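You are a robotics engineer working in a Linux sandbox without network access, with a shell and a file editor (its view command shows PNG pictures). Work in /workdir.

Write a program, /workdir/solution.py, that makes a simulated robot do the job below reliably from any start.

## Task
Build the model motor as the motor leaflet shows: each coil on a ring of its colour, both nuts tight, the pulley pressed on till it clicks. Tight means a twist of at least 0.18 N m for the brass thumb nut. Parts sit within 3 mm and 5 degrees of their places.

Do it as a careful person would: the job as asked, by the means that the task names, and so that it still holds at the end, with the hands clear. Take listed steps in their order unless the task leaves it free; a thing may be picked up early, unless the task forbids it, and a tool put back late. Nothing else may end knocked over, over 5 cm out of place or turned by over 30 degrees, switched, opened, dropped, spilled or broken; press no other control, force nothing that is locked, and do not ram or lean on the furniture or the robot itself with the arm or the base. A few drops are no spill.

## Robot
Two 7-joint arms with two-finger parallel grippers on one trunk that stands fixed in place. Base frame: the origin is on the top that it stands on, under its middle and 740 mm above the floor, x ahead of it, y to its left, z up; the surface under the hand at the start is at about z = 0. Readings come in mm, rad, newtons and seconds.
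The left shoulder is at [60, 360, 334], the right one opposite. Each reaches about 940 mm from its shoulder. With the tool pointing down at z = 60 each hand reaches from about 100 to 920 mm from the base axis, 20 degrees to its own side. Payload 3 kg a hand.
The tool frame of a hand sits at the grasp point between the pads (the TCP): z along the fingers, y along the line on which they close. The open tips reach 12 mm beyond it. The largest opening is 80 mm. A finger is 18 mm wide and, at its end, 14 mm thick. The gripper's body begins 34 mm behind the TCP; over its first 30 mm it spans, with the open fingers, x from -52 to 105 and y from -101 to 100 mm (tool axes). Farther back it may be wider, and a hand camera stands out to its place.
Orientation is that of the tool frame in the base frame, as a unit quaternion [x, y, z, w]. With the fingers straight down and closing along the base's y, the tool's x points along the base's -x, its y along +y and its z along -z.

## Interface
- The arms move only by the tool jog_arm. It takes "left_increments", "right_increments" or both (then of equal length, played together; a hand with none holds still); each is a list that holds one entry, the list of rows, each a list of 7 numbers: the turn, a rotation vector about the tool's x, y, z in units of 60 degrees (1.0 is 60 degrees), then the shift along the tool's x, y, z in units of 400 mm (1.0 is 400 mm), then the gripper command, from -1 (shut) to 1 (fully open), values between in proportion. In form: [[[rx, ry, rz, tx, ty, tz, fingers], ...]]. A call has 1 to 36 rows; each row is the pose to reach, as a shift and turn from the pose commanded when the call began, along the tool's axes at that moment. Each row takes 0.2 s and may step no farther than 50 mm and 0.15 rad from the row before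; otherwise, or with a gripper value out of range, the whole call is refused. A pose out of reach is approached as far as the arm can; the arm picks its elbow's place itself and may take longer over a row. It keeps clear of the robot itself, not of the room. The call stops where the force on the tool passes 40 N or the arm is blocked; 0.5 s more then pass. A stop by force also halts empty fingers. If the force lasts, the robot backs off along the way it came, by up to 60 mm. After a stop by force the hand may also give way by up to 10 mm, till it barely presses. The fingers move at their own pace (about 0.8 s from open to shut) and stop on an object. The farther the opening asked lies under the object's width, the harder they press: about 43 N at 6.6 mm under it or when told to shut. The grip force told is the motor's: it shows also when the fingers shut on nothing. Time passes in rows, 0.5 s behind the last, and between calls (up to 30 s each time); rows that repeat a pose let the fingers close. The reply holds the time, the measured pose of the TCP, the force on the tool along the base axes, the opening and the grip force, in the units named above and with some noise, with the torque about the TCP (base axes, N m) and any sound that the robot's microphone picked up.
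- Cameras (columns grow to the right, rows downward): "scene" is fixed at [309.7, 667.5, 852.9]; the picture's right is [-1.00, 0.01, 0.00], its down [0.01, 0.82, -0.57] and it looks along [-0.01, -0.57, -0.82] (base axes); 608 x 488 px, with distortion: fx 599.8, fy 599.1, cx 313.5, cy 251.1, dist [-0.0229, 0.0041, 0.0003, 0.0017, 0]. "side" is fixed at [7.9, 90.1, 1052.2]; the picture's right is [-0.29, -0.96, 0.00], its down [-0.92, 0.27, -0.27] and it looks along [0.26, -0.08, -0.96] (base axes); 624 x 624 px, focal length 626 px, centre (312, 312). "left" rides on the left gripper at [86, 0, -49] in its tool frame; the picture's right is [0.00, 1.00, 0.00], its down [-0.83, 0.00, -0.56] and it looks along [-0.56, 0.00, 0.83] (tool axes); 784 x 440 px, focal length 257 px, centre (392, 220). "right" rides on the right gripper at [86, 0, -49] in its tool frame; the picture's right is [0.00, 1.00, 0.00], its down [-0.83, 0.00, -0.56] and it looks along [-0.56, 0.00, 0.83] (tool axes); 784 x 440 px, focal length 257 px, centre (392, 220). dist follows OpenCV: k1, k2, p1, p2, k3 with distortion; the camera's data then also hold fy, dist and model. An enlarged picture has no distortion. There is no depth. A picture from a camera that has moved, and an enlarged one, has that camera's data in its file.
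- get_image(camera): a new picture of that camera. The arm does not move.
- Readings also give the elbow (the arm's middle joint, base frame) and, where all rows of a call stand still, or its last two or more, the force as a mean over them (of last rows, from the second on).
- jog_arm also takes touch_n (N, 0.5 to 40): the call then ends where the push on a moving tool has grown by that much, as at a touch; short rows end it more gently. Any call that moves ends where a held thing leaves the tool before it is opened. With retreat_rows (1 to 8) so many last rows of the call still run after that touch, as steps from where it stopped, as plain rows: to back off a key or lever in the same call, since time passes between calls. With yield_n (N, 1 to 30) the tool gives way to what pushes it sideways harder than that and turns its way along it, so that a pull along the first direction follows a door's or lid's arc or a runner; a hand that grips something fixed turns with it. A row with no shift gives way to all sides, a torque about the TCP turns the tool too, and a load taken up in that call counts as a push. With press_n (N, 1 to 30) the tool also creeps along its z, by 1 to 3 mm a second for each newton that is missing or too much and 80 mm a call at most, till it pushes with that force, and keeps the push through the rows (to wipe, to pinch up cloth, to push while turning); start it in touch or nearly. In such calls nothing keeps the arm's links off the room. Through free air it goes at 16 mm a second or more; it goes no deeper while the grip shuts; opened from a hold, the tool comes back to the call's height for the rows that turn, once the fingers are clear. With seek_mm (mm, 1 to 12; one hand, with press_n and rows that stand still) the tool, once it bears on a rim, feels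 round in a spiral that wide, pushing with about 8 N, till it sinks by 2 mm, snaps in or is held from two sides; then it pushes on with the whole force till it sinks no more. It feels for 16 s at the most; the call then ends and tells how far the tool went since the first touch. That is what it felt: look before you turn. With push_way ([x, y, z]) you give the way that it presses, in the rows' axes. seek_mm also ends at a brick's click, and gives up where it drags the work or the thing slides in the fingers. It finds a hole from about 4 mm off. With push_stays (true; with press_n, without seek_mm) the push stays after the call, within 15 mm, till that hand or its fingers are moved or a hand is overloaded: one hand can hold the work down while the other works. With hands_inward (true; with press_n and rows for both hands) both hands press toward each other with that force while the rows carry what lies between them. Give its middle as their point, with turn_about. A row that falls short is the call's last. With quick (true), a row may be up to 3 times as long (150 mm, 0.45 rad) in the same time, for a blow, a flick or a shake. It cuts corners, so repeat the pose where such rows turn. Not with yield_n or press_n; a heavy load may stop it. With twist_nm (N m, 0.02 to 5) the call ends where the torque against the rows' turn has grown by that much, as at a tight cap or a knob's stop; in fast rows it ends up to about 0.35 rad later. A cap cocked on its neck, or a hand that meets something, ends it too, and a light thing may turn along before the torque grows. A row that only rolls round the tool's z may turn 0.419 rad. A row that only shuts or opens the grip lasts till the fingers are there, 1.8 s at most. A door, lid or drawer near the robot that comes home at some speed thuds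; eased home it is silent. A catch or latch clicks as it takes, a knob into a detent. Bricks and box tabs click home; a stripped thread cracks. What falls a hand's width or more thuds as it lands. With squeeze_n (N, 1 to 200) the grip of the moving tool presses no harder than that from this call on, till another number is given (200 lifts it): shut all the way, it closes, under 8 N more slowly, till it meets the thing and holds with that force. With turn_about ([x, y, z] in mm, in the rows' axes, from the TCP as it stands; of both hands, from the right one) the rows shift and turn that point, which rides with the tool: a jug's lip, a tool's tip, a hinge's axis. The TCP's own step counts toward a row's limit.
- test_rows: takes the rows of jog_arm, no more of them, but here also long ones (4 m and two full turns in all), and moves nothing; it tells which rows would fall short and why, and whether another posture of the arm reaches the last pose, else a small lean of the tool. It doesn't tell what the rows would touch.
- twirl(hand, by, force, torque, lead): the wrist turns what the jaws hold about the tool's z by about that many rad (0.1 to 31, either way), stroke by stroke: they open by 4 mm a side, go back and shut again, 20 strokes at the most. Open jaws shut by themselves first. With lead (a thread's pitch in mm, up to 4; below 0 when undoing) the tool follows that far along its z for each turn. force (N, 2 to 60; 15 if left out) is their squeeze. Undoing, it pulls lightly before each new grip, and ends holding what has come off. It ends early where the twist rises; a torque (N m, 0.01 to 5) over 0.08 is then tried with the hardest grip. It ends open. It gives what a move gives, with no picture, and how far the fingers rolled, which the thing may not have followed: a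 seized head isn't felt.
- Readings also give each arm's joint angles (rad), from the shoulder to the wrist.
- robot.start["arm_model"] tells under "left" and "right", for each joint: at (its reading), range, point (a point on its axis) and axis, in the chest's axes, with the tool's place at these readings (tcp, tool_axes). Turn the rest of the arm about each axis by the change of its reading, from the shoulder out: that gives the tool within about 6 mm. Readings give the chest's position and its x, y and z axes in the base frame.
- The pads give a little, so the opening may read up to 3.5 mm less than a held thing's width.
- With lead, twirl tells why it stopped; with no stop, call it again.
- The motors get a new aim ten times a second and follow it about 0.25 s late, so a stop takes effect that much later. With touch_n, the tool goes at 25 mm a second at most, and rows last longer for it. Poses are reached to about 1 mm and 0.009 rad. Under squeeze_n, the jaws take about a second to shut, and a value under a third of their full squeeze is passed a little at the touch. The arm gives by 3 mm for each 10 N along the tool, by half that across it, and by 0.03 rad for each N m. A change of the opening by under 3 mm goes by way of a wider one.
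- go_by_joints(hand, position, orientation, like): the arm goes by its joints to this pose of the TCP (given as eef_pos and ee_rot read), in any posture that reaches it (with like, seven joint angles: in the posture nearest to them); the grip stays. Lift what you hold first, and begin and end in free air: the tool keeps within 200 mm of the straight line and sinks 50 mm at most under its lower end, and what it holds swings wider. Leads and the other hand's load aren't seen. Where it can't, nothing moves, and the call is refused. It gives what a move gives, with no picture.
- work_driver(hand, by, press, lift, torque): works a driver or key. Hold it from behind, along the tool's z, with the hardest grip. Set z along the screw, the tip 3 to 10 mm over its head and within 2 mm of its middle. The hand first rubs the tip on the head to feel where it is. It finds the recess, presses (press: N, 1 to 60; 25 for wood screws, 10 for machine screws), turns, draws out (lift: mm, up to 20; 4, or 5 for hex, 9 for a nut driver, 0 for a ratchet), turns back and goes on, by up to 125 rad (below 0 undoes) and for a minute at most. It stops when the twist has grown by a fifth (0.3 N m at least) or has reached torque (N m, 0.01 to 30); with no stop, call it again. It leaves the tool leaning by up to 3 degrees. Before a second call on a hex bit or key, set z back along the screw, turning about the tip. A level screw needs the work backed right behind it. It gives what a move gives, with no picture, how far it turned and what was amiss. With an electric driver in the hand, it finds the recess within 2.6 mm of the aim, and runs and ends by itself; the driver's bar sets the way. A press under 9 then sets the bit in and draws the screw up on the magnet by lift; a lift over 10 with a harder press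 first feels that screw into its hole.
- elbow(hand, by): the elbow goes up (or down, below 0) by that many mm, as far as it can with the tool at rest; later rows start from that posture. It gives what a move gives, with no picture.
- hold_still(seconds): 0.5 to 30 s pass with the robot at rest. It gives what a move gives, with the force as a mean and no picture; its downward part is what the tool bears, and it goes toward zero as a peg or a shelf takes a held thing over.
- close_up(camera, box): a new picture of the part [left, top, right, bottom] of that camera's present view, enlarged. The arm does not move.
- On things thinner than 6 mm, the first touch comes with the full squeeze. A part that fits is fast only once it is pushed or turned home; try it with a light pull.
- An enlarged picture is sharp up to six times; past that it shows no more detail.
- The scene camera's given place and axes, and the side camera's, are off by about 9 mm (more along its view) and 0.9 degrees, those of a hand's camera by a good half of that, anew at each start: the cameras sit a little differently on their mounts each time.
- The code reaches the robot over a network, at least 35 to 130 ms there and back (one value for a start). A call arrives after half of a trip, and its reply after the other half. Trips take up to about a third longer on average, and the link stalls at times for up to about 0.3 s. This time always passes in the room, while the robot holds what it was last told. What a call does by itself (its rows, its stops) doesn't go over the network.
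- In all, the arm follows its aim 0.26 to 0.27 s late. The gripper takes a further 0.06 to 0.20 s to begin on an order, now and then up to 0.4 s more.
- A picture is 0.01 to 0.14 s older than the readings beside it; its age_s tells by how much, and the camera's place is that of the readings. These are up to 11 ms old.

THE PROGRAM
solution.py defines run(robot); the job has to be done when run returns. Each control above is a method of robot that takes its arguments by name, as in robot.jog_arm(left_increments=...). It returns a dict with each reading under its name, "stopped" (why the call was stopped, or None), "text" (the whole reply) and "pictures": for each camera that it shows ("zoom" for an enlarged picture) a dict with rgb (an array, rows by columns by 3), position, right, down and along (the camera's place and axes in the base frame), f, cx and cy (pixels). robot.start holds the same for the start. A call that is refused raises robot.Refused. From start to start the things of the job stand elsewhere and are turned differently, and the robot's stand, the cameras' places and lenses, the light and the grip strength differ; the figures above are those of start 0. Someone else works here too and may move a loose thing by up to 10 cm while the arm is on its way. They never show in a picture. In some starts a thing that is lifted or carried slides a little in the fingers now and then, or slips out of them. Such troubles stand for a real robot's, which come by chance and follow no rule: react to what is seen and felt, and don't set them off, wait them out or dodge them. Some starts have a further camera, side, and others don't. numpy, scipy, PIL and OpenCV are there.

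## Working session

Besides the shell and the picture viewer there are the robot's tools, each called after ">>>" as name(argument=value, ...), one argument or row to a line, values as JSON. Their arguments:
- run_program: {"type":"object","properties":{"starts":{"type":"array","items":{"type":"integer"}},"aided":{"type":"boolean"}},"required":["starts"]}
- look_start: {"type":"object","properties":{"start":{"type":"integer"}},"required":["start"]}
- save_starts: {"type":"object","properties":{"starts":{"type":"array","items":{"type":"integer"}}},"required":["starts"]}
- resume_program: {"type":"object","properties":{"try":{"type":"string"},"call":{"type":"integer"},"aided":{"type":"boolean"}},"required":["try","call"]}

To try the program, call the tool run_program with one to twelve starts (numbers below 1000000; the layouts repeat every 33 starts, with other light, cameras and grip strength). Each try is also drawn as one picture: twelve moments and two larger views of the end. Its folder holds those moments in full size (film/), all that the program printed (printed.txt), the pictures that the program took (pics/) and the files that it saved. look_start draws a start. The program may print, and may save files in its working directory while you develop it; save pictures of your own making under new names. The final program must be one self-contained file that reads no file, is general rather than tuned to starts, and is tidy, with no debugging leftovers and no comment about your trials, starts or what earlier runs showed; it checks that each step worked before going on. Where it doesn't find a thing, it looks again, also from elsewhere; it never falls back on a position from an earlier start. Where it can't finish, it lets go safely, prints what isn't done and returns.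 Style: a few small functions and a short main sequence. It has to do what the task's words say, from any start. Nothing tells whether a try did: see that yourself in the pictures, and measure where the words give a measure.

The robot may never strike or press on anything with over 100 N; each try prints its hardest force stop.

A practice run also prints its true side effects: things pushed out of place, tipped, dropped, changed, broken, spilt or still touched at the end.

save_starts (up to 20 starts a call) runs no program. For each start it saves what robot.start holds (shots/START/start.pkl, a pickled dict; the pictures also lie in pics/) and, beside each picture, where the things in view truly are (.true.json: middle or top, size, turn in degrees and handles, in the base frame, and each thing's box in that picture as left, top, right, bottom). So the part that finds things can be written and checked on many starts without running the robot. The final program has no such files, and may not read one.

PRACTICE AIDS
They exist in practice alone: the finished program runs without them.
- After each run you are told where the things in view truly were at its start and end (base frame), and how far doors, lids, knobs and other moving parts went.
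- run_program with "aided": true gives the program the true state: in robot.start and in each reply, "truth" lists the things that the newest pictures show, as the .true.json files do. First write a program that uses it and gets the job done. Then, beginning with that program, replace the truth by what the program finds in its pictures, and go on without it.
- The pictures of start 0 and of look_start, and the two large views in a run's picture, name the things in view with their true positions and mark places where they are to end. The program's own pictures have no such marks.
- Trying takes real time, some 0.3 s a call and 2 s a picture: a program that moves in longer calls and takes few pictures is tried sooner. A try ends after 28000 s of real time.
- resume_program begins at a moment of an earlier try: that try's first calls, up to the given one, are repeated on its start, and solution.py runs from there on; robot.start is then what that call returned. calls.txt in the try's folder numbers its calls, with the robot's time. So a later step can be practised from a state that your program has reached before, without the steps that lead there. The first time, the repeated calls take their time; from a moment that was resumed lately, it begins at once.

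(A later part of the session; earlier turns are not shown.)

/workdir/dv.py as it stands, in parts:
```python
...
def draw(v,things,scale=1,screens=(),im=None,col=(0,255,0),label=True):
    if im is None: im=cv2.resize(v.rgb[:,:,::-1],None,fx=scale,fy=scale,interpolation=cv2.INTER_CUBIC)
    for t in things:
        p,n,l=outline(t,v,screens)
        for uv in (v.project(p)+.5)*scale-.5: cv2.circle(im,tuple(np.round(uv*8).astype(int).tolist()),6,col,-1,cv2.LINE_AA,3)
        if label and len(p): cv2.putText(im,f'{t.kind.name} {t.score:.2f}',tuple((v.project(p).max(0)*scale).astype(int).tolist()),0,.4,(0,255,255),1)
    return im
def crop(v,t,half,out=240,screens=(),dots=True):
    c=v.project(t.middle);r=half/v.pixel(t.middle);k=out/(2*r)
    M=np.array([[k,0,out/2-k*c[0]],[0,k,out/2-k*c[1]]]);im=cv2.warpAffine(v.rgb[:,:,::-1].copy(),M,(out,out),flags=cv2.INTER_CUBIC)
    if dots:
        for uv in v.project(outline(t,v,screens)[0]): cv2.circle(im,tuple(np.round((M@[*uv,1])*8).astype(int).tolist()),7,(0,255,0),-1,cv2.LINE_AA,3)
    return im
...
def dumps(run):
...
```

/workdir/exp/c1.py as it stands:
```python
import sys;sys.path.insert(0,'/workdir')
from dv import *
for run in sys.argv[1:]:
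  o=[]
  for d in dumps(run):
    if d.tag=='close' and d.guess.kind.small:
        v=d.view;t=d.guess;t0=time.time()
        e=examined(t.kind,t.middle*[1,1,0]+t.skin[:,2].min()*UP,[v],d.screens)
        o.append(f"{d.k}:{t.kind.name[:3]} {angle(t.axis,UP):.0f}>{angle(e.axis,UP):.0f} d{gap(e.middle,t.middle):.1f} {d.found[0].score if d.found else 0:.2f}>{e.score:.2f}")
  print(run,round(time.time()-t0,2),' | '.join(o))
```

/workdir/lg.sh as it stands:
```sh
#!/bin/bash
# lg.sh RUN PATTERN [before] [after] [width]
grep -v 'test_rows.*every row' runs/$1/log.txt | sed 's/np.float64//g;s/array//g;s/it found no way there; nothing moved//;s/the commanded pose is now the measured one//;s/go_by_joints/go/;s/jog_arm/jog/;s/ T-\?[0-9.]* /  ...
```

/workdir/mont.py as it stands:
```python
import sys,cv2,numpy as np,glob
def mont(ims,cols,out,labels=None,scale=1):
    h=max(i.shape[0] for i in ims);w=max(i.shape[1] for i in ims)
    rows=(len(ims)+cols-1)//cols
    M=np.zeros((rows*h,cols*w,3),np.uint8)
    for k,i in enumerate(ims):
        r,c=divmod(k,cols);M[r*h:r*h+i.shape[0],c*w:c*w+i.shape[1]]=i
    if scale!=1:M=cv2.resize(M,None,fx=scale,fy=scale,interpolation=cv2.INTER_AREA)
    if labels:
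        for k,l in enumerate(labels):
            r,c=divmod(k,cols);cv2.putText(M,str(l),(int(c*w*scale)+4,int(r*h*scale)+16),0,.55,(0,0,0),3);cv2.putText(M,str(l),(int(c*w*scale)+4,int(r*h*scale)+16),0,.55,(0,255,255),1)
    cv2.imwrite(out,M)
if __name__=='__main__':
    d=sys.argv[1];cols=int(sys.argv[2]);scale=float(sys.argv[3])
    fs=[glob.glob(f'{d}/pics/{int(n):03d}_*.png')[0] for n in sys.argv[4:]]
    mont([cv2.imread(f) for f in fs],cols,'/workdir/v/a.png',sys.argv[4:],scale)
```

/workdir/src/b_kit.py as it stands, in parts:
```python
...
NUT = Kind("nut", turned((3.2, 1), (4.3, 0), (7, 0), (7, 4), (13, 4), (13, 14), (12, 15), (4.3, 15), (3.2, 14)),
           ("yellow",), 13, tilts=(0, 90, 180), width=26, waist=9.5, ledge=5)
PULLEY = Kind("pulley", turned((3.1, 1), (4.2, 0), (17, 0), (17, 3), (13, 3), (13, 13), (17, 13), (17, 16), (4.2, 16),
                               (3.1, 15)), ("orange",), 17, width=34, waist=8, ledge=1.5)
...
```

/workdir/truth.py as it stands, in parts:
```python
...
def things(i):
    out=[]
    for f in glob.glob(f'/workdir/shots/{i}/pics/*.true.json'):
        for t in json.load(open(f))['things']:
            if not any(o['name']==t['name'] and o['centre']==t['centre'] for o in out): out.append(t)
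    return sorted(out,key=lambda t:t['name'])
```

```bash
cd /workdir && ls runs | tail -12 && for s in 135 137 154 139 152; do ls runs/025_start$s 2>/dev/null | head; done; free -m; grep -v '^  #' runs/025_start133/log.txt | cut -c1-200
```

```text
024_start1
024_start8
025_start133
025_start135
025_start137
025_start138
025_start139
025_start140
025_start152
025_start154
025_start161
025_start163
log.txt
pics
printed.txt
solution.py
log.txt
pics
printed.txt
solution.py
log.txt
pics
printed.txt
solution.py
log.txt
pics
printed.txt
solution.py
log.txt
pics
printed.txt
solution.py
               total        used        free      shared  buff/cache   available
Mem:            3984         290        3779          13          78        3694
Swap:              0           0           0
begin wall 20:02:21
survey 15 [] [array([3.4, 5.4, 2. ]), array([3.2, 3.2, 0.2])]
===== bush 136 wall 20:17:05
   plan left  tilt 0 cost 19 open 34.0 [ 144.7 -192.9    9. ]
   close look bush [-0.4  0.6  0. ] 0 0.81
   in hand [ 0.6 -0.1 -0.3] [-0.2 -0.  -0. ] 0.67 0.67 at [ 0.3 -0.1 21.3]
   motor [314.6  30.5   0.1] [ 0.4 -0.4 -0. ] 0.01 0.73
   depth [ 0.2  0.3 -0.1]
   sits [-0.  -0.  -0.6] 0.4 0.73
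===== red coil 160 wall 20:18:10
   plan right  tilt 0 cost 17 open 40.0 [ 96.3 182.8  12. ]
   close look red coil [ 0.2 -0.2 -0. ] 0 0.9
   in hand [-0.1 -0.   0.1] [ 0.1 -0.5  0. ] 0.72 0.72 at [ 0.6 -0.  24.7]
   motor [314.6  30.2   0.1] [ 0.2 -0.2  0.1] 0.01 0.84
   depth [-0.3 -0.2 -0.4]
   sits [-0.6 -0.1 -0.6] 1.8 0.71
===== red coil 190 wall 20:19:10
   plan right  tilt -15 cost 15 open 40.0 [178.3 242.5  12. ]
   close look red coil [ 0.7  0.  -0. ] 0 0.88
   in hand [-0.  -0.4 -0.1] [ 0.3 -0.9 -0.1] 0.73 0.56 at [ 6.1 -0.4 24.4]
   motor [314.7  30.4   0.2] [0.4 0.2 0.1] 0.06 0.69
   depth [ 0.2  0.3 -0.4]
   sits [0.2 0.1 0.1] 1.7 0.75
===== yellow coil 215 wall 20:19:54
   plan right  tilt 0 cost 13 open 40.0 [287.1 271.8  12. ]
   close look yellow coil [ 0.9 -0.1  0. ] 0 0.88
   in hand [-0.1 -0.2  0.4] [ 0.3 -0.6  0. ] 0.79 0.79 at [-0.2 -0.2 24.4]
   motor [314.9  30.3   0.1] [ 0.2  0.  -0.1] 0.03 0.71
   depth [ 0.3  0.4 -0.1]
   sits [ 0.3  0.3 -0.2] 2.0 0.7
===== yellow coil 240 wall 20:20:43
   plan right  tilt 0 cost 13 open 40.0 [285.6 189.5  12. ]
   close look yellow coil [ 0.7  0.1 -0. ] 0 0.8
   in hand [ 0.5 -0.1 -0.3] [-0.2 -0.2 -0. ] 0.75 0.75 at [ 0.7 -0.1 23.6]
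   motor [314.4  30.5   0.2] [-0.2  0.4 -0. ] 0.13 0.69
   depth [ 0.2 -0.1 -0.2]
   sits [-0.4  0.4 -0.2] 1.9 0.7
===== blue coil 264 wall 20:21:30
   plan right  tilt 15 cost 16 open 40.0 [148.   31.8  12. ]
   close look blue coil [ 0.6  0.5 -0. ] 0 0.9
   in hand [0.2 0.4 0.6] [-0.1 -0.  -0. ] 0.77 0.68 at [-5.6  0.4 25.9]
   motor [314.8  30.4   0.1] [ 0.4 -0.2  0.1] 0.02 0.75
   depth [-0.4  0.2 -0.7]
   sits [ 0.4  0.3 -1.5] 1.3 0.82
===== blue coil 287 wall 20:22:17
   plan right  tilt -30 cost 29 open 40.0 [251.9 367.7  12. ]
   close look blue coil [ 0.4 -0.7 -0. ] 0 0.87
   in hand [-0.7  0.3  0.7] [ 0.1 -1.9 -0. ] 0.59 0.47 at [12.1  0.3 25.6]
   motor [314.7  30.4   0.2] [ 0.1 -0.2  0.1] 0.25 0.69
   depth [ 0.3 -0.3 -0.5]
   sits [-0.1 -0.4 -0.3] 0.7 0.81
===== rotor 328 wall 20:23:32
   plan left  tilt 0 cost 8 open 18.0 [ 371.8 -287.5   55.1]
   close look rotor [-0.1  0.   0. ] 0 0.76
   in hand [-0.3  0.7  0. ] [ 0.  -0.3  0. ] 0.7 0.7 at [-0.4  0.5 84.9]
   motor [314.9  30.7   0.1] [ 0.6 -0.1 -0. ] -0.11 0.74
   depth [-0.1 -0.3 -0.8]
   sits [-0.1 -0.3 -1.1] 0.3 0.74
===== spacer 362 wall 20:24:40
   plan left  tilt 0 cost 12 open 26.0 [ 417.1 -200.    50. ]
   close look spacer [-0.   0.1 -0. ] 0 0.72
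   in hand [ 0.2 -0.7 -0.2] [ 0.5  0.7 -0. ] 0.69 0.58 at [ 0.2 -0.7 52.1]
   motor [314.4  29.5   0.1] [-0.3 -1.1  0. ] -0.09 0.7
   depth [ 0.   0.3 78. ]
   SEEK depth [0.1 1.8 1.2]
   sits [ 0.7  0.4 -2.2] 0.4 0.55
===== spacer 385 wall 20:26:21
   plan left  tilt -15 cost 14 open 26.0 [ 268.8 -302.    50. ]
   close look spacer [-0.5  0.1 -0. ] 0 0.66
   in hand [ 0.5 -0.4 -0.4] [ 0.3 -1.1 -0.1] 0.72 0.68 at [12.8 -0.4 50.4]
   motor [313.5  30.2   0. ] [-0.7  0.7 -0. ] 0.35 0.76
   depth [ 0.2  0.2 -0.1]
   sits [ 0.1 -0.4  0.2] 0.6 0.64
===== bridge 409 wall 20:27:18
   plan left  tilt 30 cost 26 open 42.0 [455.6 197.4   5. ]
   close look bridge [ 0.4 -0.4  0. ] 0 0.82
TROUBLE it slipped out of the fingers
   sits [0.1 0.6 6. ] 1.7 0.1
   plan right  tilt 0 cost 23 open 42.0 [424.1 159.    5. ]
   close look bridge [ 0.5 -3.9  0. ] 0 0.5
   in hand [ -1.1   0.5 -12.1] [-0.   5.6 -0.4] 0.05 0.24 at [-2.2  0.5  1.5]
TROUBLE the camera does not show it between the fingers
   close look bridge [ 1.2  0.3 -0. ] 0 0.01
   sits [-0.5 -0.6  0.1] 0.4 0.06
   plan right  tilt 0 cost 11 open 42.0 [409.2 291.1   5. ]
   close look bridge [ 0.7 -0.3  0. ] 0 0.78
   in hand [ 0.2 -0.1 -0.2] [-0.   0.3  0.1] 0.75 0.77 at [ 0.2 -0.1 13.9]
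   motor [313.1  28.9  -0.1] [ 0.4 -0.3 -0. ] 0.19 0.89
   depth [0.2 0.3 0.1]
   sits [0.2 0.3 0.9] 0.4 0.79
===== bush 589 wall 20:31:56
   plan left  tilt -30 cost 537 open 34.0 [ 298.2 -100.3    9. ]
   close look bush [0.3 1.3 0. ] 180 0.64
TROUBLE the hand met something on its way
   sits [-0.5  0.3  3.9] 2.2 0.25
   plan left  tilt 30 cost 29 open 34.0 [ 298.3 -100.4    9. ]
   close look bush [-0.5  1.   0. ] 180 0.72
   plan left  tilt 30 cost 576 open 34.0 [297.9 -99.4   9. ]
   close look bush [0.1 0.2 0. ] 180 0.71
   close look bush [ 3.7  9.  -0.8] 63 0.73
   plan right  tilt -15 cost 206 open 34.0 [413.9 299.2  11. ]
   close look bush [1.  0.1 0. ] 63 0.81
   close look bush [-0.2 -0.3  0. ] 0 0.81
   plan right  tilt 0 cost 17 open 34.0 [440.4 200.1   9. ]
   close look bush [0.  0.4 0. ] 0 0.73
   in hand [ 0.3  0.5 -0.2] [ 0.2 -0.2 -0. ] 0.73 0.73 at [ 0.3  0.5 21.2]
   motor [313.   28.7  -0.1] [ 0.1 -0.4  0. ] 0.24 0.76
   depth [-0.2  0.2 -0.1]
   sits [-0.1  0.3  0.8] 2.0 0.74
===== nut 747 wall 20:36:11
   plan right  tilt 0 cost 16 open 36.0 [374.6 168.2   7.5]
   close look nut [ 1.  -0.4  0. ] 0 0.78
   in hand [-5.7 -0.2  4.1] [-0. -3. -0.] 0.53 0.71 at [-6.2 -0.2 21.3]
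   motor [313.4  29.2  -0.2] [ 0.3  0.3 -0.1] 0.36 0.74
   in hand [-0.5  0.1 -0.9] [0.1 0.  0. ] 0.67 0.65 at [-6.7 -0.1 20.4]
   motor [313.1  28.8  -0.2] [-0.3 -0.4  0. ] 0.39 0.75
   depth [0.1 0.2 6.5]
===== nut 775 wall 20:37:23
   plan left  tilt 0 cost 15 open 36.0 [531.7 323.7   7.5]
   close look nut [ 0.3 -0.2  0. ] 0 0.76
   in hand [ 1.1 -0.5 -1.7] [-0.   0.2 -0. ] 0.52 0.57 at [ 1.  -0.5 15.4]
   motor [312.4  29.4  -0.2] [-0.7  0.6  0. ] 0.31 0.67
   depth [ 0.1  0.3 11.3]
   in hand [-9.4 -0.1  5.7] [-0.1 -1.7 -0. ] 0.49 0.61 at [-8.4 -0.6 21.1]
   motor [312.7  29.3  -0.1] [ 0.4 -0.1  0. ] 0.31 0.69
   in hand [ 0.7 -0.1 -0.5] [-0.1  0.4 -0. ] 0.63 0.57 at [-7.7 -0.7 20.6]
   motor [312.6  29.4  -0.1] [-0.1  0.1  0. ] 0.32 0.64
   depth [ 0.1 -0.3  5.8]
===== pulley 816 wall 20:38:58
   plan right  tilt 0 cost 12 open 44.0 [198.3 156.    8. ]
   close look pulley [ 0.5 -0.1  0. ] 0 0.86
   in hand [-0.4  1.   0.6] [ 0.2 -0.6 -0. ] 0.6 0.6 at [-0.4  1.  15.1]
   motor [313.2  29.   -0.2] [ 0.6 -0.4 -0.1] 0.1 0.59
   depth [ 0.5  0.2 -0.4]
   depth [ 0.5  0.2 -0.4]
   depth [ 0.5  0.2 -0.4]
cpu 242.727598687 wall 20:40:10
```

```bash
cd /workdir && for s in 135 137 154 139 152; do echo == $s; cat runs/025_start$s/printed.txt | tail -3; wc -l runs/025_start$s/log.txt; tail -2 runs/025_start$s/log.txt | cut -c1-200; ls -la --time-style=full-iso runs/025_start$s/log.txt; done; dmesg 2>/dev/null | tail -5; cat /sys/fs/cgroup/memory.events 2>/dev/null; nproc
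```

```text
== 135
92 runs/025_start135/log.txt
  #140 t119.6 go_by_joints l   -> [355.9, 145.3, 141.4] F[0.0, -0.2, -0.1] T0.02 w80.1 g0.0 dq 0.05 
  #142 close_up l {'box': [148, 84, 635, 357]} pic 43 
-rw-r--r-- 1 agent agent 6570 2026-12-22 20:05:46.949835919 +0000 runs/025_start135/log.txt
== 137
86 runs/025_start137/log.txt
  #134 t113.8 go_by_joints l   -> [359.0, 29.3, 141.2] F[-0.1, 0.2, -0.4] T0.01 w80.3 g0.1 dq 0.07 
  #136 close_up l {'box': [148, 84, 636, 357]} pic 43 
-rw-r--r-- 1 agent agent 5927 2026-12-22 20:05:23.205834917 +0000 runs/025_start137/log.txt
== 154
59 runs/025_start154/log.txt
  #93 get_image r  pic 34 
  #94 close_up r {'box': [197, 111, 587, 330]} pic 35 
-rw-r--r-- 1 agent agent 3662 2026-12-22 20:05:08.569834300 +0000 runs/025_start154/log.txt
== 139
60 runs/025_start139/log.txt
  #94 get_image r  pic 34 
  #95 close_up r {'box': [196, 110, 586, 330]} pic 35 
-rw-r--r-- 1 agent agent 3766 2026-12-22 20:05:01.841834016 +0000 runs/025_start139/log.txt
== 152
86 runs/025_start152/log.txt
  #134 t113.0 go_by_joints l   -> [358.9, 29.8, 141.8] F[0.1, -0.6, 0.5] T0.03 w79.9 g0.0 dq 0.06 
  #136 close_up l {'box': [149, 84, 635, 357]} pic 43 
-rw-r--r-- 1 agent agent 5931 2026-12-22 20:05:38.025835542 +0000 runs/025_start152/log.txt
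2
```

```bash
cd /workdir && ./lg.sh 025_start133 "===== nut" 0 75 210
```

```text
===== nut 747 wall 20:36:11
  #748 test r other posture 17
  #749 t1003.4 jog r [0. 0. 0.]  -> [312.8, 29.1, 148.2] F[-0.2, 0.1, -0.4] w36.1 g0.1  
  #750 t1005.0 go r   -> [312.5, 29.1, 200.4] F[0.3, -0.2, -0.5] w36.1 g0.1 dq 0.00 
  #751 t1010.9 go r   -> [374.6, 167.6, 199.7] F[0.5, 0.4, 0.3] w36.1 g0.1 dq 0.00 
  #752 t1012.2 go r   -> [375.0, 168.4, 107.7] F[-0.1, -0.4, -0.1] w36.1 g0.0 dq 0.02 
   plan right  tilt 0 cost 16 open 36.0 [374.6 168.2   7.5]
  #754 t1015.2 jog r [ 0.  0. 50.] {'touch_n': 8} -> [374.7, 167.5, 57.1] F[-0.6, 0.2, -0.7] w36.1 g0.0  
  #755 close_up r {'box': [275, 186, 507, 316]} pic 160 
   close look nut [ 1.  -0.4  0. ] 0 0.78
  #756 t1016.8 go r   -> [375.5, 168.2, 42.4] F[-0.2, 0.0, 0.2] w36.1 g0.1 dq 0.03 
  #757 t1018.6 jog r [ 0.  0. 25.] {'touch_n': 8} -> [376.4, 168.1, 17.0] F[-0.5, -0.3, 0.1] w36.1 g0.0  
  #758 t1020.3 jog r [0. 0. 0.]  -> [376.4, 168.1, 17.2] F[-0.4, -0.9, 0.6] w25.2 g28.0  
  #759 t1021.7 jog r [  0.   0. -15.] {'touch_n': 8} -> [375.7, 167.4, 32.1] F[0.1, -0.6, 0.1] w25.2 g28.1  
  #760 t1023.2 jog r [  0.   0. -75.]  -> [376.3, 166.6, 108.1] F[0.7, 0.3, -0.4] w25.2 g27.6  
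  #762 t1025.7 go r   -> [369.9, 114.1, 139.3] F[0.2, -1.1, 0.2] w25.2 g27.4 dq 0.03 
  #763 t1026.8 go r   -> [312.7, 114.2, 140.1] F[0.4, 0.1, 0.2] w25.2 g27.7 dq 0.05 
  #765 close_up r {'box': [271, 255, 513, 391]} pic 161 
   in hand [-5.7 -0.2  4.1] [-0. -3. -0.] 0.53 0.71 at [-6.2 -0.2 21.3]
  #766 get_image r  pic 162 
   motor [313.4  29.2  -0.2] [ 0.3  0.3 -0.1] 0.36 0.74
  #768 t1030.0 go r   -> [317.8, 114.4, 142.9] F[-0.1, 0.2, -0.7] w25.2 g27.7 dq 0.02 
  #770 close_up r {'box': [278, 258, 505, 386]} pic 163 
   in hand [-0.5  0.1 -0.9] [0.1 0.  0. ] 0.67 0.65 at [-6.7 -0.1 20.4]
  #771 get_image r  pic 164 
   motor [313.1  28.8  -0.2] [-0.3 -0.4  0. ] 0.39 0.75
  #772 t1032.3 go r   -> [318.2, 114.0, 124.6] F[0.4, -0.6, -0.3] w25.2 g28.2 dq 0.04 
  #773 t1033.8 jog r [-0.7 -0.  14. ] {'touch_n': 4} -> [318.3, 114.0, 117.0] F[-1.3, -0.2, 0.2] w25.1 g27.9  ['stopped in row 3 (right hand): TOUCH']
   depth [0.1 0.2 6.5]
  #774 t1057.4 twirl r  {'by': 5, 'force': 15, 'torque': 0.3, 'lead': 1.0} -> [321.1, 114.0, 117.4] F[0.1, 0.1, -0.2] w0.0 g21.6  ['fingers rolled: 4.363', 'strokes: 2', 'stopped: the grip shut on nothing']
  #775 t1058.6 jog r [  0.9  -2.2 -44.9]  -> [321.0, 115.5, 162.7] F[1.0, -0.4, -0.2] w0.0 g22.0  
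===== nut 775 wall 20:37:23
  #776 t1061.2 go r   -> [401.1, -146.4, 217.3] F[-0.7, 0.4, 0.6] w0.0 g22.7 dq 0.01 
  #777 t1063.2 go r   -> [480.6, -406.8, 271.2] F[0.6, -0.4, 0.5] w0.0 g21.8 dq 0.02 
  #778 t1065.2 go r   -> [348.5, -613.8, 325.6] F[0.3, 0.3, -0.3] w0.0 g21.9 dq 0.02 
  #779 t1067.2 go r   -> [149.6, -750.2, 380.3] F[-0.2, -0.2, 0.2] w0.0 g21.8 dq 0.00 
  #781 t1069.0 jog l [0. 0. 0.]  -> [150.1, 749.9, 379.8] F[0.3, -0.7, 0.2] w36.1 g0.1  
  #782 t1071.2 go l   -> [378.5, 574.2, 243.1] F[-0.4, 0.0, -0.8] w36.1 g0.0 dq 0.02 
  #783 t1074.2 go l   -> [530.9, 324.3, 106.7] F[0.0, 0.6, 0.2] w36.1 g0.0 dq 0.04 
   plan left  tilt 0 cost 15 open 36.0 [531.7 323.7   7.5]
  #785 t1078.5 jog l [ 0.  0. 50.] {'touch_n': 8} -> [532.0, 323.8, 56.5] F[0.5, 0.3, 0.2] w36.1 g0.2  
  #786 close_up l {'box': [275, 188, 507, 318]} pic 165 
   close look nut [ 0.3 -0.2  0. ] 0 0.76
  #787 t1080.1 go l   -> [532.4, 324.0, 43.0] F[0.0, 0.0, -0.3] w36.1 g0.1 dq 0.04 
  #788 t1081.9 jog l [ 0.  0. 25.] {'touch_n': 8} -> [532.5, 323.5, 17.0] F[-0.2, 0.3, 1.0] w36.1 g0.0  
  #789 t1083.2 jog l [0. 0. 0.]  -> [532.5, 323.6, 17.1] F[-0.1, 0.1, 0.1] w24.9 g27.7  
  #790 t1084.6 jog l [  0.   0. -15.] {'touch_n': 8} -> [531.6, 323.3, 32.5] F[-0.1, -0.2, -1.1] w24.9 g27.8  
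  #791 t1086.2 jog l [  0.   0. -75.]  -> [531.8, 322.8, 107.6] F[-1.2, 0.0, -0.5] w24.9 g28.1  
  #793 t1088.4 go l   -> [531.9, 322.5, 260.0] F[-0.5, -0.1, -0.4] w24.9 g28.4 dq 0.01 
  #794 t1090.1 go l   -> [423.0, 133.1, 260.1] F[-0.4, 0.3, -1.7] w24.9 g27.9 dq 0.01 
  #795 t1092.1 go l   -> [313.5, -56.3, 260.0] F[-0.4, -1.0, -0.4] w24.9 g27.7 dq 0.08 
  #796 t1093.5 go l   -> [314.0, -56.5, 138.9] F[-0.4, 0.9, 0.0] w24.9 g28.3 dq 0.09 
  #798 close_up l {'box': [270, 254, 514, 391]} pic 166 
   in hand [ 1.1 -0.5 -1.7] [-0.   0.2 -0. ] 0.52 0.57 at [ 1.  -0.5 15.4]
  #799 get_image l  pic 167 
   motor [312.4  29.4  -0.2] [-0.7  0.6  0. ] 0.31 0.67
  #800 t1095.8 go l   -> [312.4, -55.7, 119.7] F[-0.5, 0.1, -0.1] w24.9 g27.8 dq 0.05 
  #801 t1097.1 jog l [ 0.1  0.  14. ] {'touch_n': 4} -> [312.0, -55.8, 116.5] F[-0.1, 0.8, -0.2] w24.9 g28.4  ['stopped in row 3 (left hand): TOUCH']
   depth [ 0.1  0.3 11.3]
  #802 t1098.2 jog l [ -0.1  -0.  -20.7]  -> [310.6, -56.1, 137.3] F[0.4, -0.2, -0.5] w24.9 g28.0  
  #804 t1099.7 go l   -> [311.8, -56.0, 138.1] F[0.5, 0.1, -0.1] w24.9 g28.1 dq 0.11 
  #806 close_up l {'box': [266, 255, 515, 395]} pic 168 
   in hand [-9.4 -0.1  5.7] [-0.1 -1.7 -0. ] 0.49 0.61 at [-8.4 -0.6 21.1]
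  #807 get_image l  pic 169 
   motor [312.7  29.3  -0.1] [ 0.4 -0.1  0. ] 0.31 0.69
  #809 t1102.4 go l   -> [320.8, -56.2, 143.5] F[0.3, 0.0, -0.8] w24.9 g27.8 dq 0.10 
  #811 close_up l {'box': [278, 262, 503, 389]} pic 170 
   in hand [ 0.7 -0.1 -0.5] [-0.1  0.4 -0. ] 0.63 0.57 at [-7.7 -0.7 20.6]
  #812 get_image l  pic 171 
   motor [312.6  29.4  -0.1] [-0.1  0.1  0. ] 0.32 0.64
  #813 t1104.7 go l   -> [320.5, -56.0, 124.5] F[0.7, -0.9, -0.2] w24.9 g27.6 dq 0.05 
  #814 t1106.2 jog l [-0.3  0.1 14. ] {'touch_n': 4} -> [320.5, -56.7, 116.4] F[-1.0, 1.2, -0.2] w24.8 g28.0  ['stopped in row 3 (left hand): TOUCH']
   depth [ 0.1 -0.3  5.8]
  #815 t1128.2 twirl l  {'by': 5, 'force': 15, 'torque': 0.3, 'lead': 1.0} -> [320.6, -56.1, 113.4] F[0.0, 0.1, -0.6] w0.0 g13.6  ['fingers rolled: 1.92', 'strokes: 2', 'stopped: the grip shut on nothing']
  #816 t1129.5 jog l [  0.7   0.5 -45. ]  -> [320.7, -55.8, 158.6] F[0.2, -0.5, 0.5] w0.0 g12.9  
===== pulley 816 wall 20:38:58
```

```bash
cd /workdir && cat dv.py
```

```text
"""offline access to the sources"""
import glob,pickle,json,sys,time
import numpy as np
np.set_printoptions(suppress=True,precision=2,linewidth=200)
for _f in sorted(glob.glob('/workdir/src/[a-z]_*.py')):
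    exec(compile(open(_f).read(),_f,'exec'),globals())
def log(*a): print(*a)
def dump(*a,**k): pass
class Fake:
    def __init__(s,i): s.start=pickle.load(open(f'/workdir/shots/{i}/start.pkl','rb'))
def fake_hands(i=0):
    r=Fake(i);return [Hand(r,s) for s in('left','right')]
import cv2,os
from mont import mont
class H0:
    def __init__(s,mount=None): s.mount=np.zeros(6) if mount is None else np.array(mount,float);s.width=80.;s.white=np.ones(3)
_CAM=np.array([[0,1,0],[-0.8290,0,-0.5592],[-0.5592,0,0.8290]]).T
def pic(f):
    j=json.load(open(f[:-4]+'.json'));j['rgb']=cv2.imread(f)[:,:,::-1].copy();return j
def view(f,hand=None,width=80.,n=None):
    if n is not None: f=glob.glob(f'/workdir/runs/{f}/pics/{n:03d}_*.png')[0]
    j=pic(f);h=hand or H0();A=Rotation.from_matrix(np.transpose([j[k] for k in('right','down','along')])).as_matrix()
    h.rot=A@_CAM.T;h.pos=np.array(j['position'])-h.rot@[86,0,-49];h.width=width
    v=View(j,h);v.name=f;return v
def draw(v,things,scale=1,screens=(),im=None,col=(0,255,0),label=True):
    if im is None: im=cv2.resize(v.rgb[:,:,::-1],None,fx=scale,fy=scale,interpolation=cv2.INTER_CUBIC)
    for t in things:
        p,n,l=outline(t,v,screens)
        for uv in (v.project(p)+.5)*scale-.5: cv2.circle(im,tuple(np.round(uv*8).astype(int).tolist()),6,col,-1,cv2.LINE_AA,3)
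        if label and len(p): cv2.putText(im,f'{t.kind.name} {t.score:.2f}',tuple((v.project(p).max(0)*scale).astype(int).tolist()),0,.4,(0,255,255),1)
    return im
def crop(v,t,half,out=240,screens=(),dots=True):
    c=v.project(t.middle);r=half/v.pixel(t.middle);k=out/(2*r)
    M=np.array([[k,0,out/2-k*c[0]],[0,k,out/2-k*c[1]]]);im=cv2.warpAffine(v.rgb[:,:,::-1].copy(),M,(out,out),flags=cv2.INTER_CUBIC)
    if dots:
        for uv in v.project(outline(t,v,screens)[0]): cv2.circle(im,tuple(np.round((M@[*uv,1])*8).astype(int).tolist()),7,(0,255,0),-1,cv2.LINE_AA,3)
    return im
KINDS={'bronze bush':BUSH,'brass thumb nut':NUT,'belt pulley':PULLEY,'spacer tube':SPACER,'magnet rotor':ROTOR,'bearing bridge':BRIDGE,**{k.name:k for k in COILS.values()}}
def true_things(i):
    from truth import things
    out=[]
    for t in things(i%33):
        k=KINDS.get(t['name'])
        if k:
            x=Thing(k,np.array([*t['centre'][:2],t['foot_top_z'][0]],float),turn('z',t['yaw']+90));x.t=t;out.append(x)
    return out
def load_survey(run,L=None,R=None):
    L=L or H0();R=R or H0();wide=[];tiles=[];h=None
    for f in sorted(glob.glob(f'/workdir/runs/{run}/pics/*.png')):
        b=os.path.basename(f)
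        if b.startswith('000'):continue
        if 'zoom' not in b: h=L if 'left' in b else R;wide.append(view(f,h))
        else: tiles.append(view(f,h))
        if len(tiles)==18:break
    for h in(L,R):h.white=white_of([v for v in wide if v.hand is h])
    return wide,tiles
def plan_view(points,k=1.0):
    im=np.zeros((int(1050*k),int(2000*k),3),np.uint8);p=points[np.argsort(points[:,2])]
    ij=((p[:,:2]-CORNER)*k).astype(int);ok=((ij>=0)&(ij<im.shape[:2])).all(1);ij=ij[ok];z=p[ok,2]
    c=cv2.applyColorMap((np.sqrt(np.clip((z+10)/300,0,1))*255).astype(np.uint8)[:,None],cv2.COLORMAP_TURBO)[:,0]
    for dx in(0,1):
        for dy in(0,1): im[np.minimum(ij[:,0]+dx,im.shape[0]-1),np.minimum(ij[:,1]+dy,im.shape[1]-1)]=c
    return im
STARTS=(34,38,40,53,55,54,62,42,36,39,52,64)

PLATES={34:(315,30),38:(315,30),40:(315,-70),53:(315,30),55:(265,-420),54:(315,-270),62:(265,-20),42:(315,-70),36:(315,130),39:(315,30),52:(315,230),64:(315,30)}
def calibrated(s):
    m=pickle.load(open('/workdir/v/mounts.pkl','rb'))[s];L,R=H0(m[0]),H0(m[1]);W,T=load_survey(f'019_start{s}',L,R)
    return L,R,W,T,Thing(PLATE,np.array([*PLATES[s],.3]))
KN={k.name:k for k in (*PARTS,PLATE,STAND)}
def dumps(run):
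    files=[f for f in sorted(glob.glob(f'/workdir/runs/{run}/pics/*.png')) if not os.path.basename(f).startswith('000')]
    def th(x):
        if isinstance(x,list): return [th(y) for y in x]
        k=KN[x[0]]
        return Thing(replace(k,shape=Shape(*x[4])) if k is PLATE else k,x[1],x[2],x[3])
    class D:
        def __init__(s,tag,vs,ts): s.tag=tag;s.vs=vs;s.__dict__.update({k:th(t) for k,t in ts.items()});s.k=vs[0]['call']
        @property
        def view(s):
            d=s.vs[0];h=H0(d['mount']);h.white=d['white'];v=view(files[d['call']],h,d['width']);v.tool=d['tool'];assert np.allclose(v.place,d['place']);return v
    return [D(*d) for d in pickle.load(open(f'/workdir/runs/{run}/dumps.pkl','rb'))]
def show(ds,cols=4,scale=.5,out='v/a.png',dots=True):
    ims=[]
    for d in ds:
        v=d.view;ims.append(draw(v,(d.found or [d.guess]) if dots else [],1,getattr(d,'screens',()),label=False))
    mont(ims,cols,'/workdir/'+out,[f"{d.tag} {d.k} {d.guess.kind.name} {d.found[0].score if d.found else 0:.2f}" for d in ds],scale)
```

```bash
cd /workdir && cat > exp/s1.py <<'E'
from dv import *
ds=[]
for r in ('025_start133','025_start161','025_start140'):
    ds+=[d for d in dumps(r) if d.tag=='hand' and d.guess.kind is NUT]
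print(len(ds))
ims=[]
for d in ds[:12]:
    v=d.view;im=draw(v,[d.found[0]],1,col=(0,255,0),label=False);im=draw(v,[d.guess],1,im=im,col=(0,0,255),label=False)
    ims.append(im[:,130:650])
mont(ims,4,'/workdir/v/a.png',[f"{d.k} {d.found[0].score:.2f}" for d in ds[:12]],.8)
E
PYTHONPATH=. python3 exp/s1.py; grep -A12 "===== nut" runs/025_start161/log.txt >/dev/null; grep -v '^  #' runs/025_start161/log.txt | sed -n '/===== nut/,$p' | cut -c1-160;  grep -v '^  #' runs/025_start140/log.txt | sed -n '/===== nut/,$p' | cut -c1-160
```

```text
===== nut 561 wall 20:31:21
   plan right  tilt 0 cost 12 open 36.0 [148.8 101.7   7.5]
   close look nut [0.9 0.5 0. ] 0 0.81
   in hand [-1.5 -0.1  0.7] [0.1 0.7 0. ] 0.45 0.25 at [-0.7 -0.1 17.8]
   motor [264.3 -19.5  -0.2] [ 0.1  0.7 -0. ] -0.09 0.7
   depth [0.6 1.1 5.1]
===== nut 584 wall 20:32:59
   plan right  tilt 30 cost 212 open 36.0 [569.6 216.7   7.5]
   close look nut [ 1.2  0.1 -0. ] 0 0.78
   close look nut [-0.5 -0.5 -0. ] 0 0.78
   plan left  tilt 0 cost 14 open 36.0 [440.5 227.1   7.5]
   close look nut [-0.2 -0.4  0. ] 0 0.72
   in hand [-1. -0. -0.] [ 0.1  0.2 -0. ] 0.58 0.61 at [-1.6 -0.  17.9]
   motor [263.7 -20.1  -0.2] [-0.6 -0.6  0. ] 0.13 0.74
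   depth [-0.1  0.8  9.7]
   in hand [-0.7 -0.1  0.4] [ 0.1 -1.4  0. ] 0.53 0.48 at [-2.3 -0.2 18.3]
   motor [263.6 -20.   -0.2] [-0.  0.  0.] 0.12 0.71
   depth [-0.1 -0.2  8.5]
===== pulley 642 wall 20:35:18
   plan right  tilt 0 cost 11 open 44.0 [276.4 269.3   8. ]
   close look pulley [ 1.   0.4 -0. ] 0 0.82
   in hand [0.5 0.2 0.7] [ 0.3 -0.3  0. ] 0.58 0.34 at [ 0.3  0.2 14.7]
   motor [263.5 -19.7  -0.2] [-0.1  0.3 -0. ] -0.45 0.57
   depth [ 0.1  0.1 -0.3]
   depth [ 0.1  0.1 -0.3]
   depth [ 0.1  0.1 -0.3]
cpu 221.957822475 wall 20:36:25
===== nut 435 wall 20:30:14
   plan right  tilt 0 cost 15 open 36.0 [248.7 260.6   7.5]
   close look nut [0.4 0.2 0. ] 0 0.74
   in hand [-2.2  0.1  0.3] [ 0.1  0.3 -0. ] 0.69 0.69 at [-1.6  0.1 18. ]
   motor [313.4  24.8  -0.1] [-0.3  0.1 -0. ] 0.46 0.78
   depth [-0.2 -0.2  9.6]
   in hand [-1.2  0.   0.8] [ 0.  -0.4 -0. ] 0.7 0.71 at [-2.9  0.1 18.8]
   motor [313.6  24.6  -0.1] [ 0.2 -0.2 -0. ] 0.41 0.78
   depth [-0.  -0.   8.6]
===== nut 469 wall 20:31:57
   plan right  tilt -30 cost 211 open 36.0 [227.  332.2   7.5]
   close look nut [ 0.9 -0.2 -0. ] 0 0.62
   close look nut [-0.2  1.3 -0. ] 0 0.43
   plan right  tilt 0 cost 11 open 36.0 [439.2 227.3   7.5]
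   close look nut [-0.3 -1.   0. ] 0 0.72
   in hand [ 0.9  0.  -0.1] [-0.1  0.4  0. ] 0.51 0.54 at [ 0.6  0.  16.3]
   motor [313.7  24.6  -0.1] [ 0.1  0.  -0. ] 0.62 0.66
   depth [-0.1 -0.4  8.9]
===== pulley 517 wall 20:34:07
   plan right  tilt 0 cost 9 open 44.0 [572.  250.4   8. ]
   close look pulley [ 0.2 -0.3 -0. ] 0 0.83
   in hand [-0.9  0.3  0.5] [-0.1 -0.1  0. ] 0.61 0.45 at [-1.5  0.3 13.1]
   motor [313.3  24.5  -0.2] [-0.4 -0.1 -0.1] 0.43 0.6
   depth [ 0.  -0.  -0.3]
   depth [ 0.  -0.  -0.3]
   depth [ 0.  -0.  -0.3]
cpu 157.24801978 wall 20:35:10Traceback (most recent call last):
  File "/workdir/exp/s1.py", line 1, in <module>
    from dv import *
  File "/workdir/dv.py", line 6, in <module>
    exec(compile(open(_f).read(),_f,'exec'),globals())
    ~~~~^^^^^^^^^^^^^^^^^^^^^^^^^^^^^^^^^^^^^^^^^^^^^^
  File "/workdir/src/a_head.py", line 10, in <module>
    import cv2
ModuleNotFoundError: No module named 'cv2'
```

View /workdir/v/a.png

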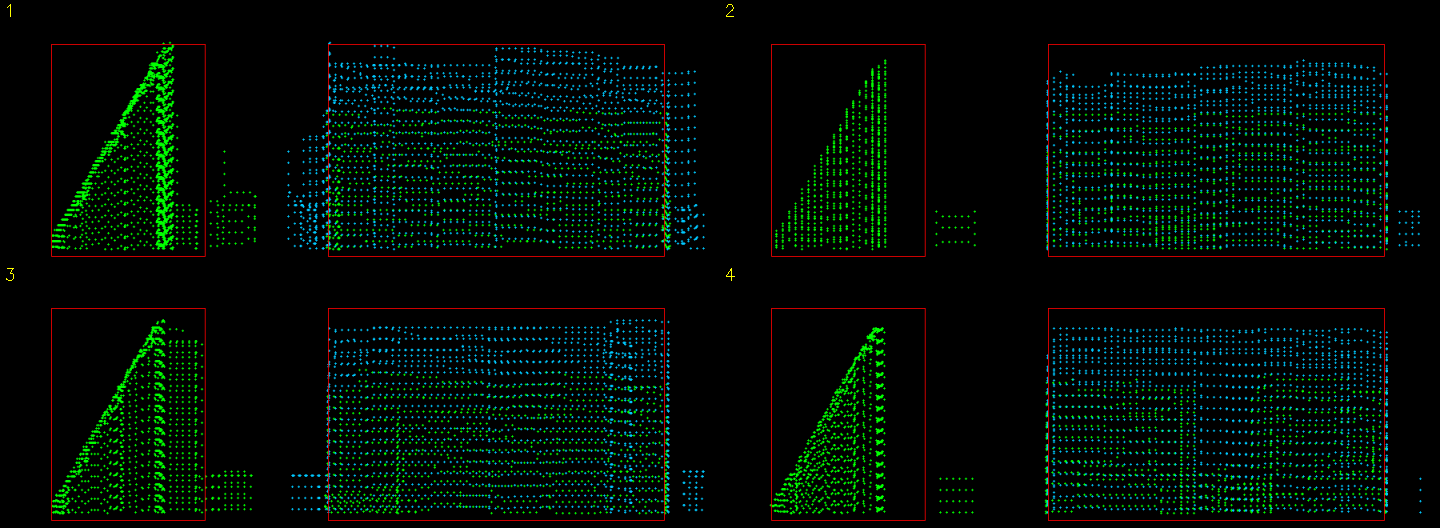

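```bash
cd /workdir && echo "PP=$PYTHONPATH"; head -3 exp/c1.py; python3 -c "import cv2;print(cv2.__version__)"; cat > py.sh <<'E'
#!/bin/bash
cd /workdir; PYTHONPATH=/workdir:$PYTHONPATH exec python3 "$@"
E
chmod +x py.sh; ./py.sh exp/s1.py
```

```text
import sys;sys.path.insert(0,'/workdir')
from dv import *
for run in sys.argv[1:]:
4.12.0
11
```

View /workdir/v/a.png

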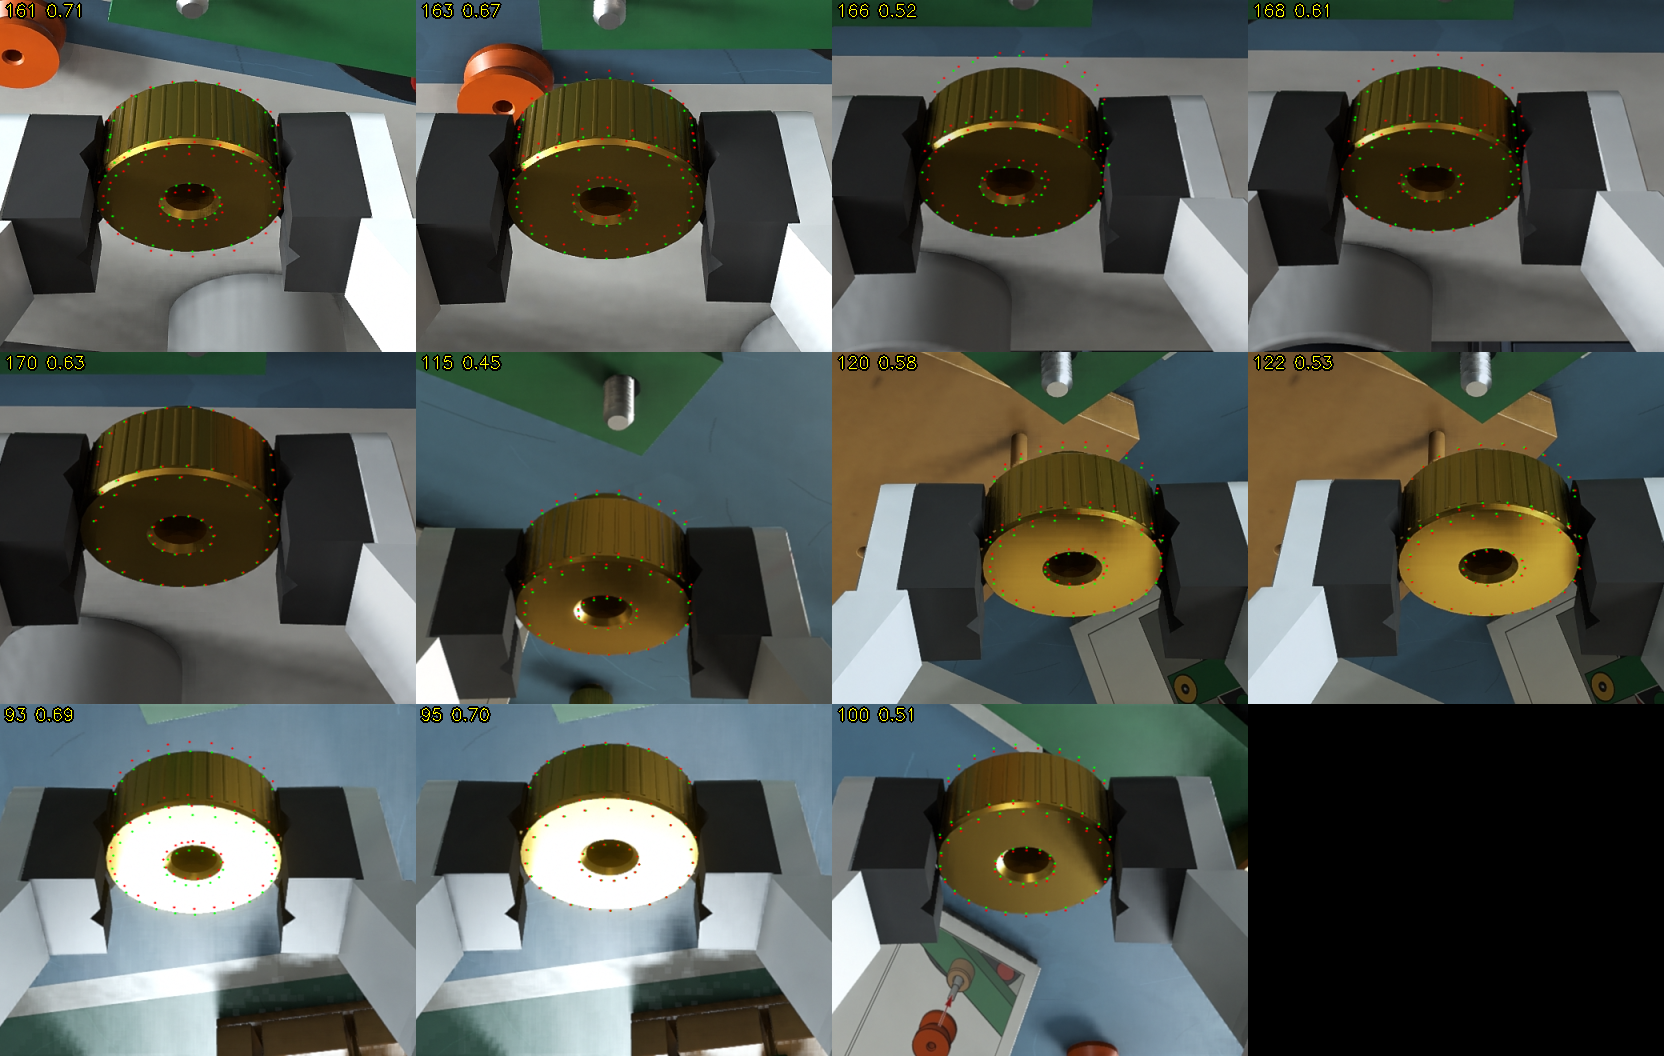

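```bash
cd /workdir && ls exp; grep -l "minimize\|least_squares" exp/*.py; cat truth.py; python3 - <<'E'
from truth import things
for t in things(0):
    if t['name'] in('brass thumb nut','belt pulley','bearing bridge','bronze bush','spacer tube','magnet rotor','red coil','motor base','rotor stand'): print(t)
E
```

```text
a10.py
a11.py
b1.py
ba.py
ba2.py
c1.py
cal0L.npy
cal0R.npy
e1.py
e10.py
e2.py
e3.py
e4.py
e5.py
e6.py
e7.py
e8.py
e9.py
f1.py
full.py
lib0.py
lib1.py
m1.py
n1.py
quick.py
r1.py
s1.py
t1.py
t2.py
v1.py
v10.py
v11.py
v12.py
v13.py
v14.py
v2.py
v3.py
v4.py
v5.py
v6.py
v7.py
v8.py
v9.py
exp/ba.py
exp/ba2.py
import json,glob,pickle,numpy as np
def things(i):
    out=[]
    for f in glob.glob(f'/workdir/shots/{i}/pics/*.true.json'):
        for t in json.load(open(f))['things']:
            if not any(o['name']==t['name'] and o['centre']==t['centre'] for o in out): out.append(t)
    return sorted(out,key=lambda t:t['name'])
{'name': 'bearing bridge', 'centre': [435.0, 255.0, 5.0], 'size': [200.0, 32.0, 10.0], 'yaw': -90.0, 'tilt': 0, 'foot_top_z': [0.0, 10.0], 'box': [95, 249, 212, 298]}
{'name': 'belt pulley', 'centre': [251.0, 396.0, 8.0], 'size': [34.0, 34.0, 16.0], 'yaw': 7.0, 'tilt': 0, 'foot_top_z': [0.0, 16.0], 'box': [83, 385, 107, 407]}
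{'name': 'brass thumb nut', 'centre': [197.0, 35.0, 8.0], 'size': [26.0, 26.0, 15.0], 'yaw': -42.0, 'tilt': 0, 'foot_top_z': [0.0, 15.0], 'box': [305, 357, 321, 374]}
{'name': 'brass thumb nut', 'centre': [436.0, 1.0, 8.0], 'size': [26.0, 26.0, 15.0], 'yaw': -90.0, 'tilt': 0, 'foot_top_z': [0.0, 15.0], 'box': [286, 225, 300, 241]}
{'name': 'bronze bush', 'centre': [460.0, -228.0, 9.0], 'size': [24.0, 24.0, 18.0], 'yaw': 97.0, 'tilt': 0, 'foot_top_z': [0.0, 18.0], 'box': [404, 180, 418, 194]}
{'name': 'bronze bush', 'centre': [192.0, -99.0, 9.0], 'size': [24.0, 24.0, 18.0], 'yaw': 90.0, 'tilt': 0, 'foot_top_z': [0.0, 18.0], 'box': [383, 338, 397, 353]}
{'name': 'magnet rotor', 'centre': [342.0, -253.0, 56.0], 'size': [116.0, 116.0, 104.0], 'yaw': -84.0, 'tilt': 0, 'foot_top_z': [4.0, 108.0], 'box': [416, 203, 484, 267]}
{'name': 'red coil', 'centre': [493.0, 323.0, 12.0], 'size': [30.0, 30.0, 24.0], 'yaw': -106.0, 'tilt': 0, 'foot_top_z': [0.0, 24.0], 'box': [97, 242, 118, 263]}
{'name': 'red coil', 'centre': [259.0, 221.0, 12.0], 'size': [30.0, 30.0, 24.0], 'yaw': -152.0, 'tilt': 0, 'foot_top_z': [0.0, 24.0], 'box': [185, 351, 206, 372]}
{'name': 'spacer tube', 'centre': [251.0, -303.0, 50.0], 'size': [16.0, 16.0, 60.0], 'yaw': -84.0, 'tilt': 0, 'foot_top_z': [20.0, 80.0], 'box': [488, 263, 507, 284]}
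{'name': 'spacer tube', 'centre': [354.0, -155.0, 50.0], 'size': [16.0, 16.0, 60.0], 'yaw': -84.0, 'tilt': 0, 'foot_top_z': [20.0, 80.0], 'box': [387, 232, 401, 253]}
```

```bash
cd /workdir && cat > exp/s2.py <<'E'
from dv import *
ds=[]
for r in ('025_start133','025_start161','025_start140'):
    ds+=[d for d in dumps(r) if d.tag in('hand','close') and d.guess.kind in (PULLEY,)]
for r in ('025_start133','025_start161','025_start140'):
    ds+=[d for d in dumps(r) if d.tag in('close',) and d.guess.kind in (NUT,)][:2]
ims=[crop(d.view,d.found[0],24,400) for d in ds[:12]]
mont(ims,4,'/workdir/v/a.png',[f"{d.tag} {d.k} {d.found[0].score:.2f}" for d in ds[:12]],1)
E
./py.sh exp/s2.py
```

```text
(no output)
```

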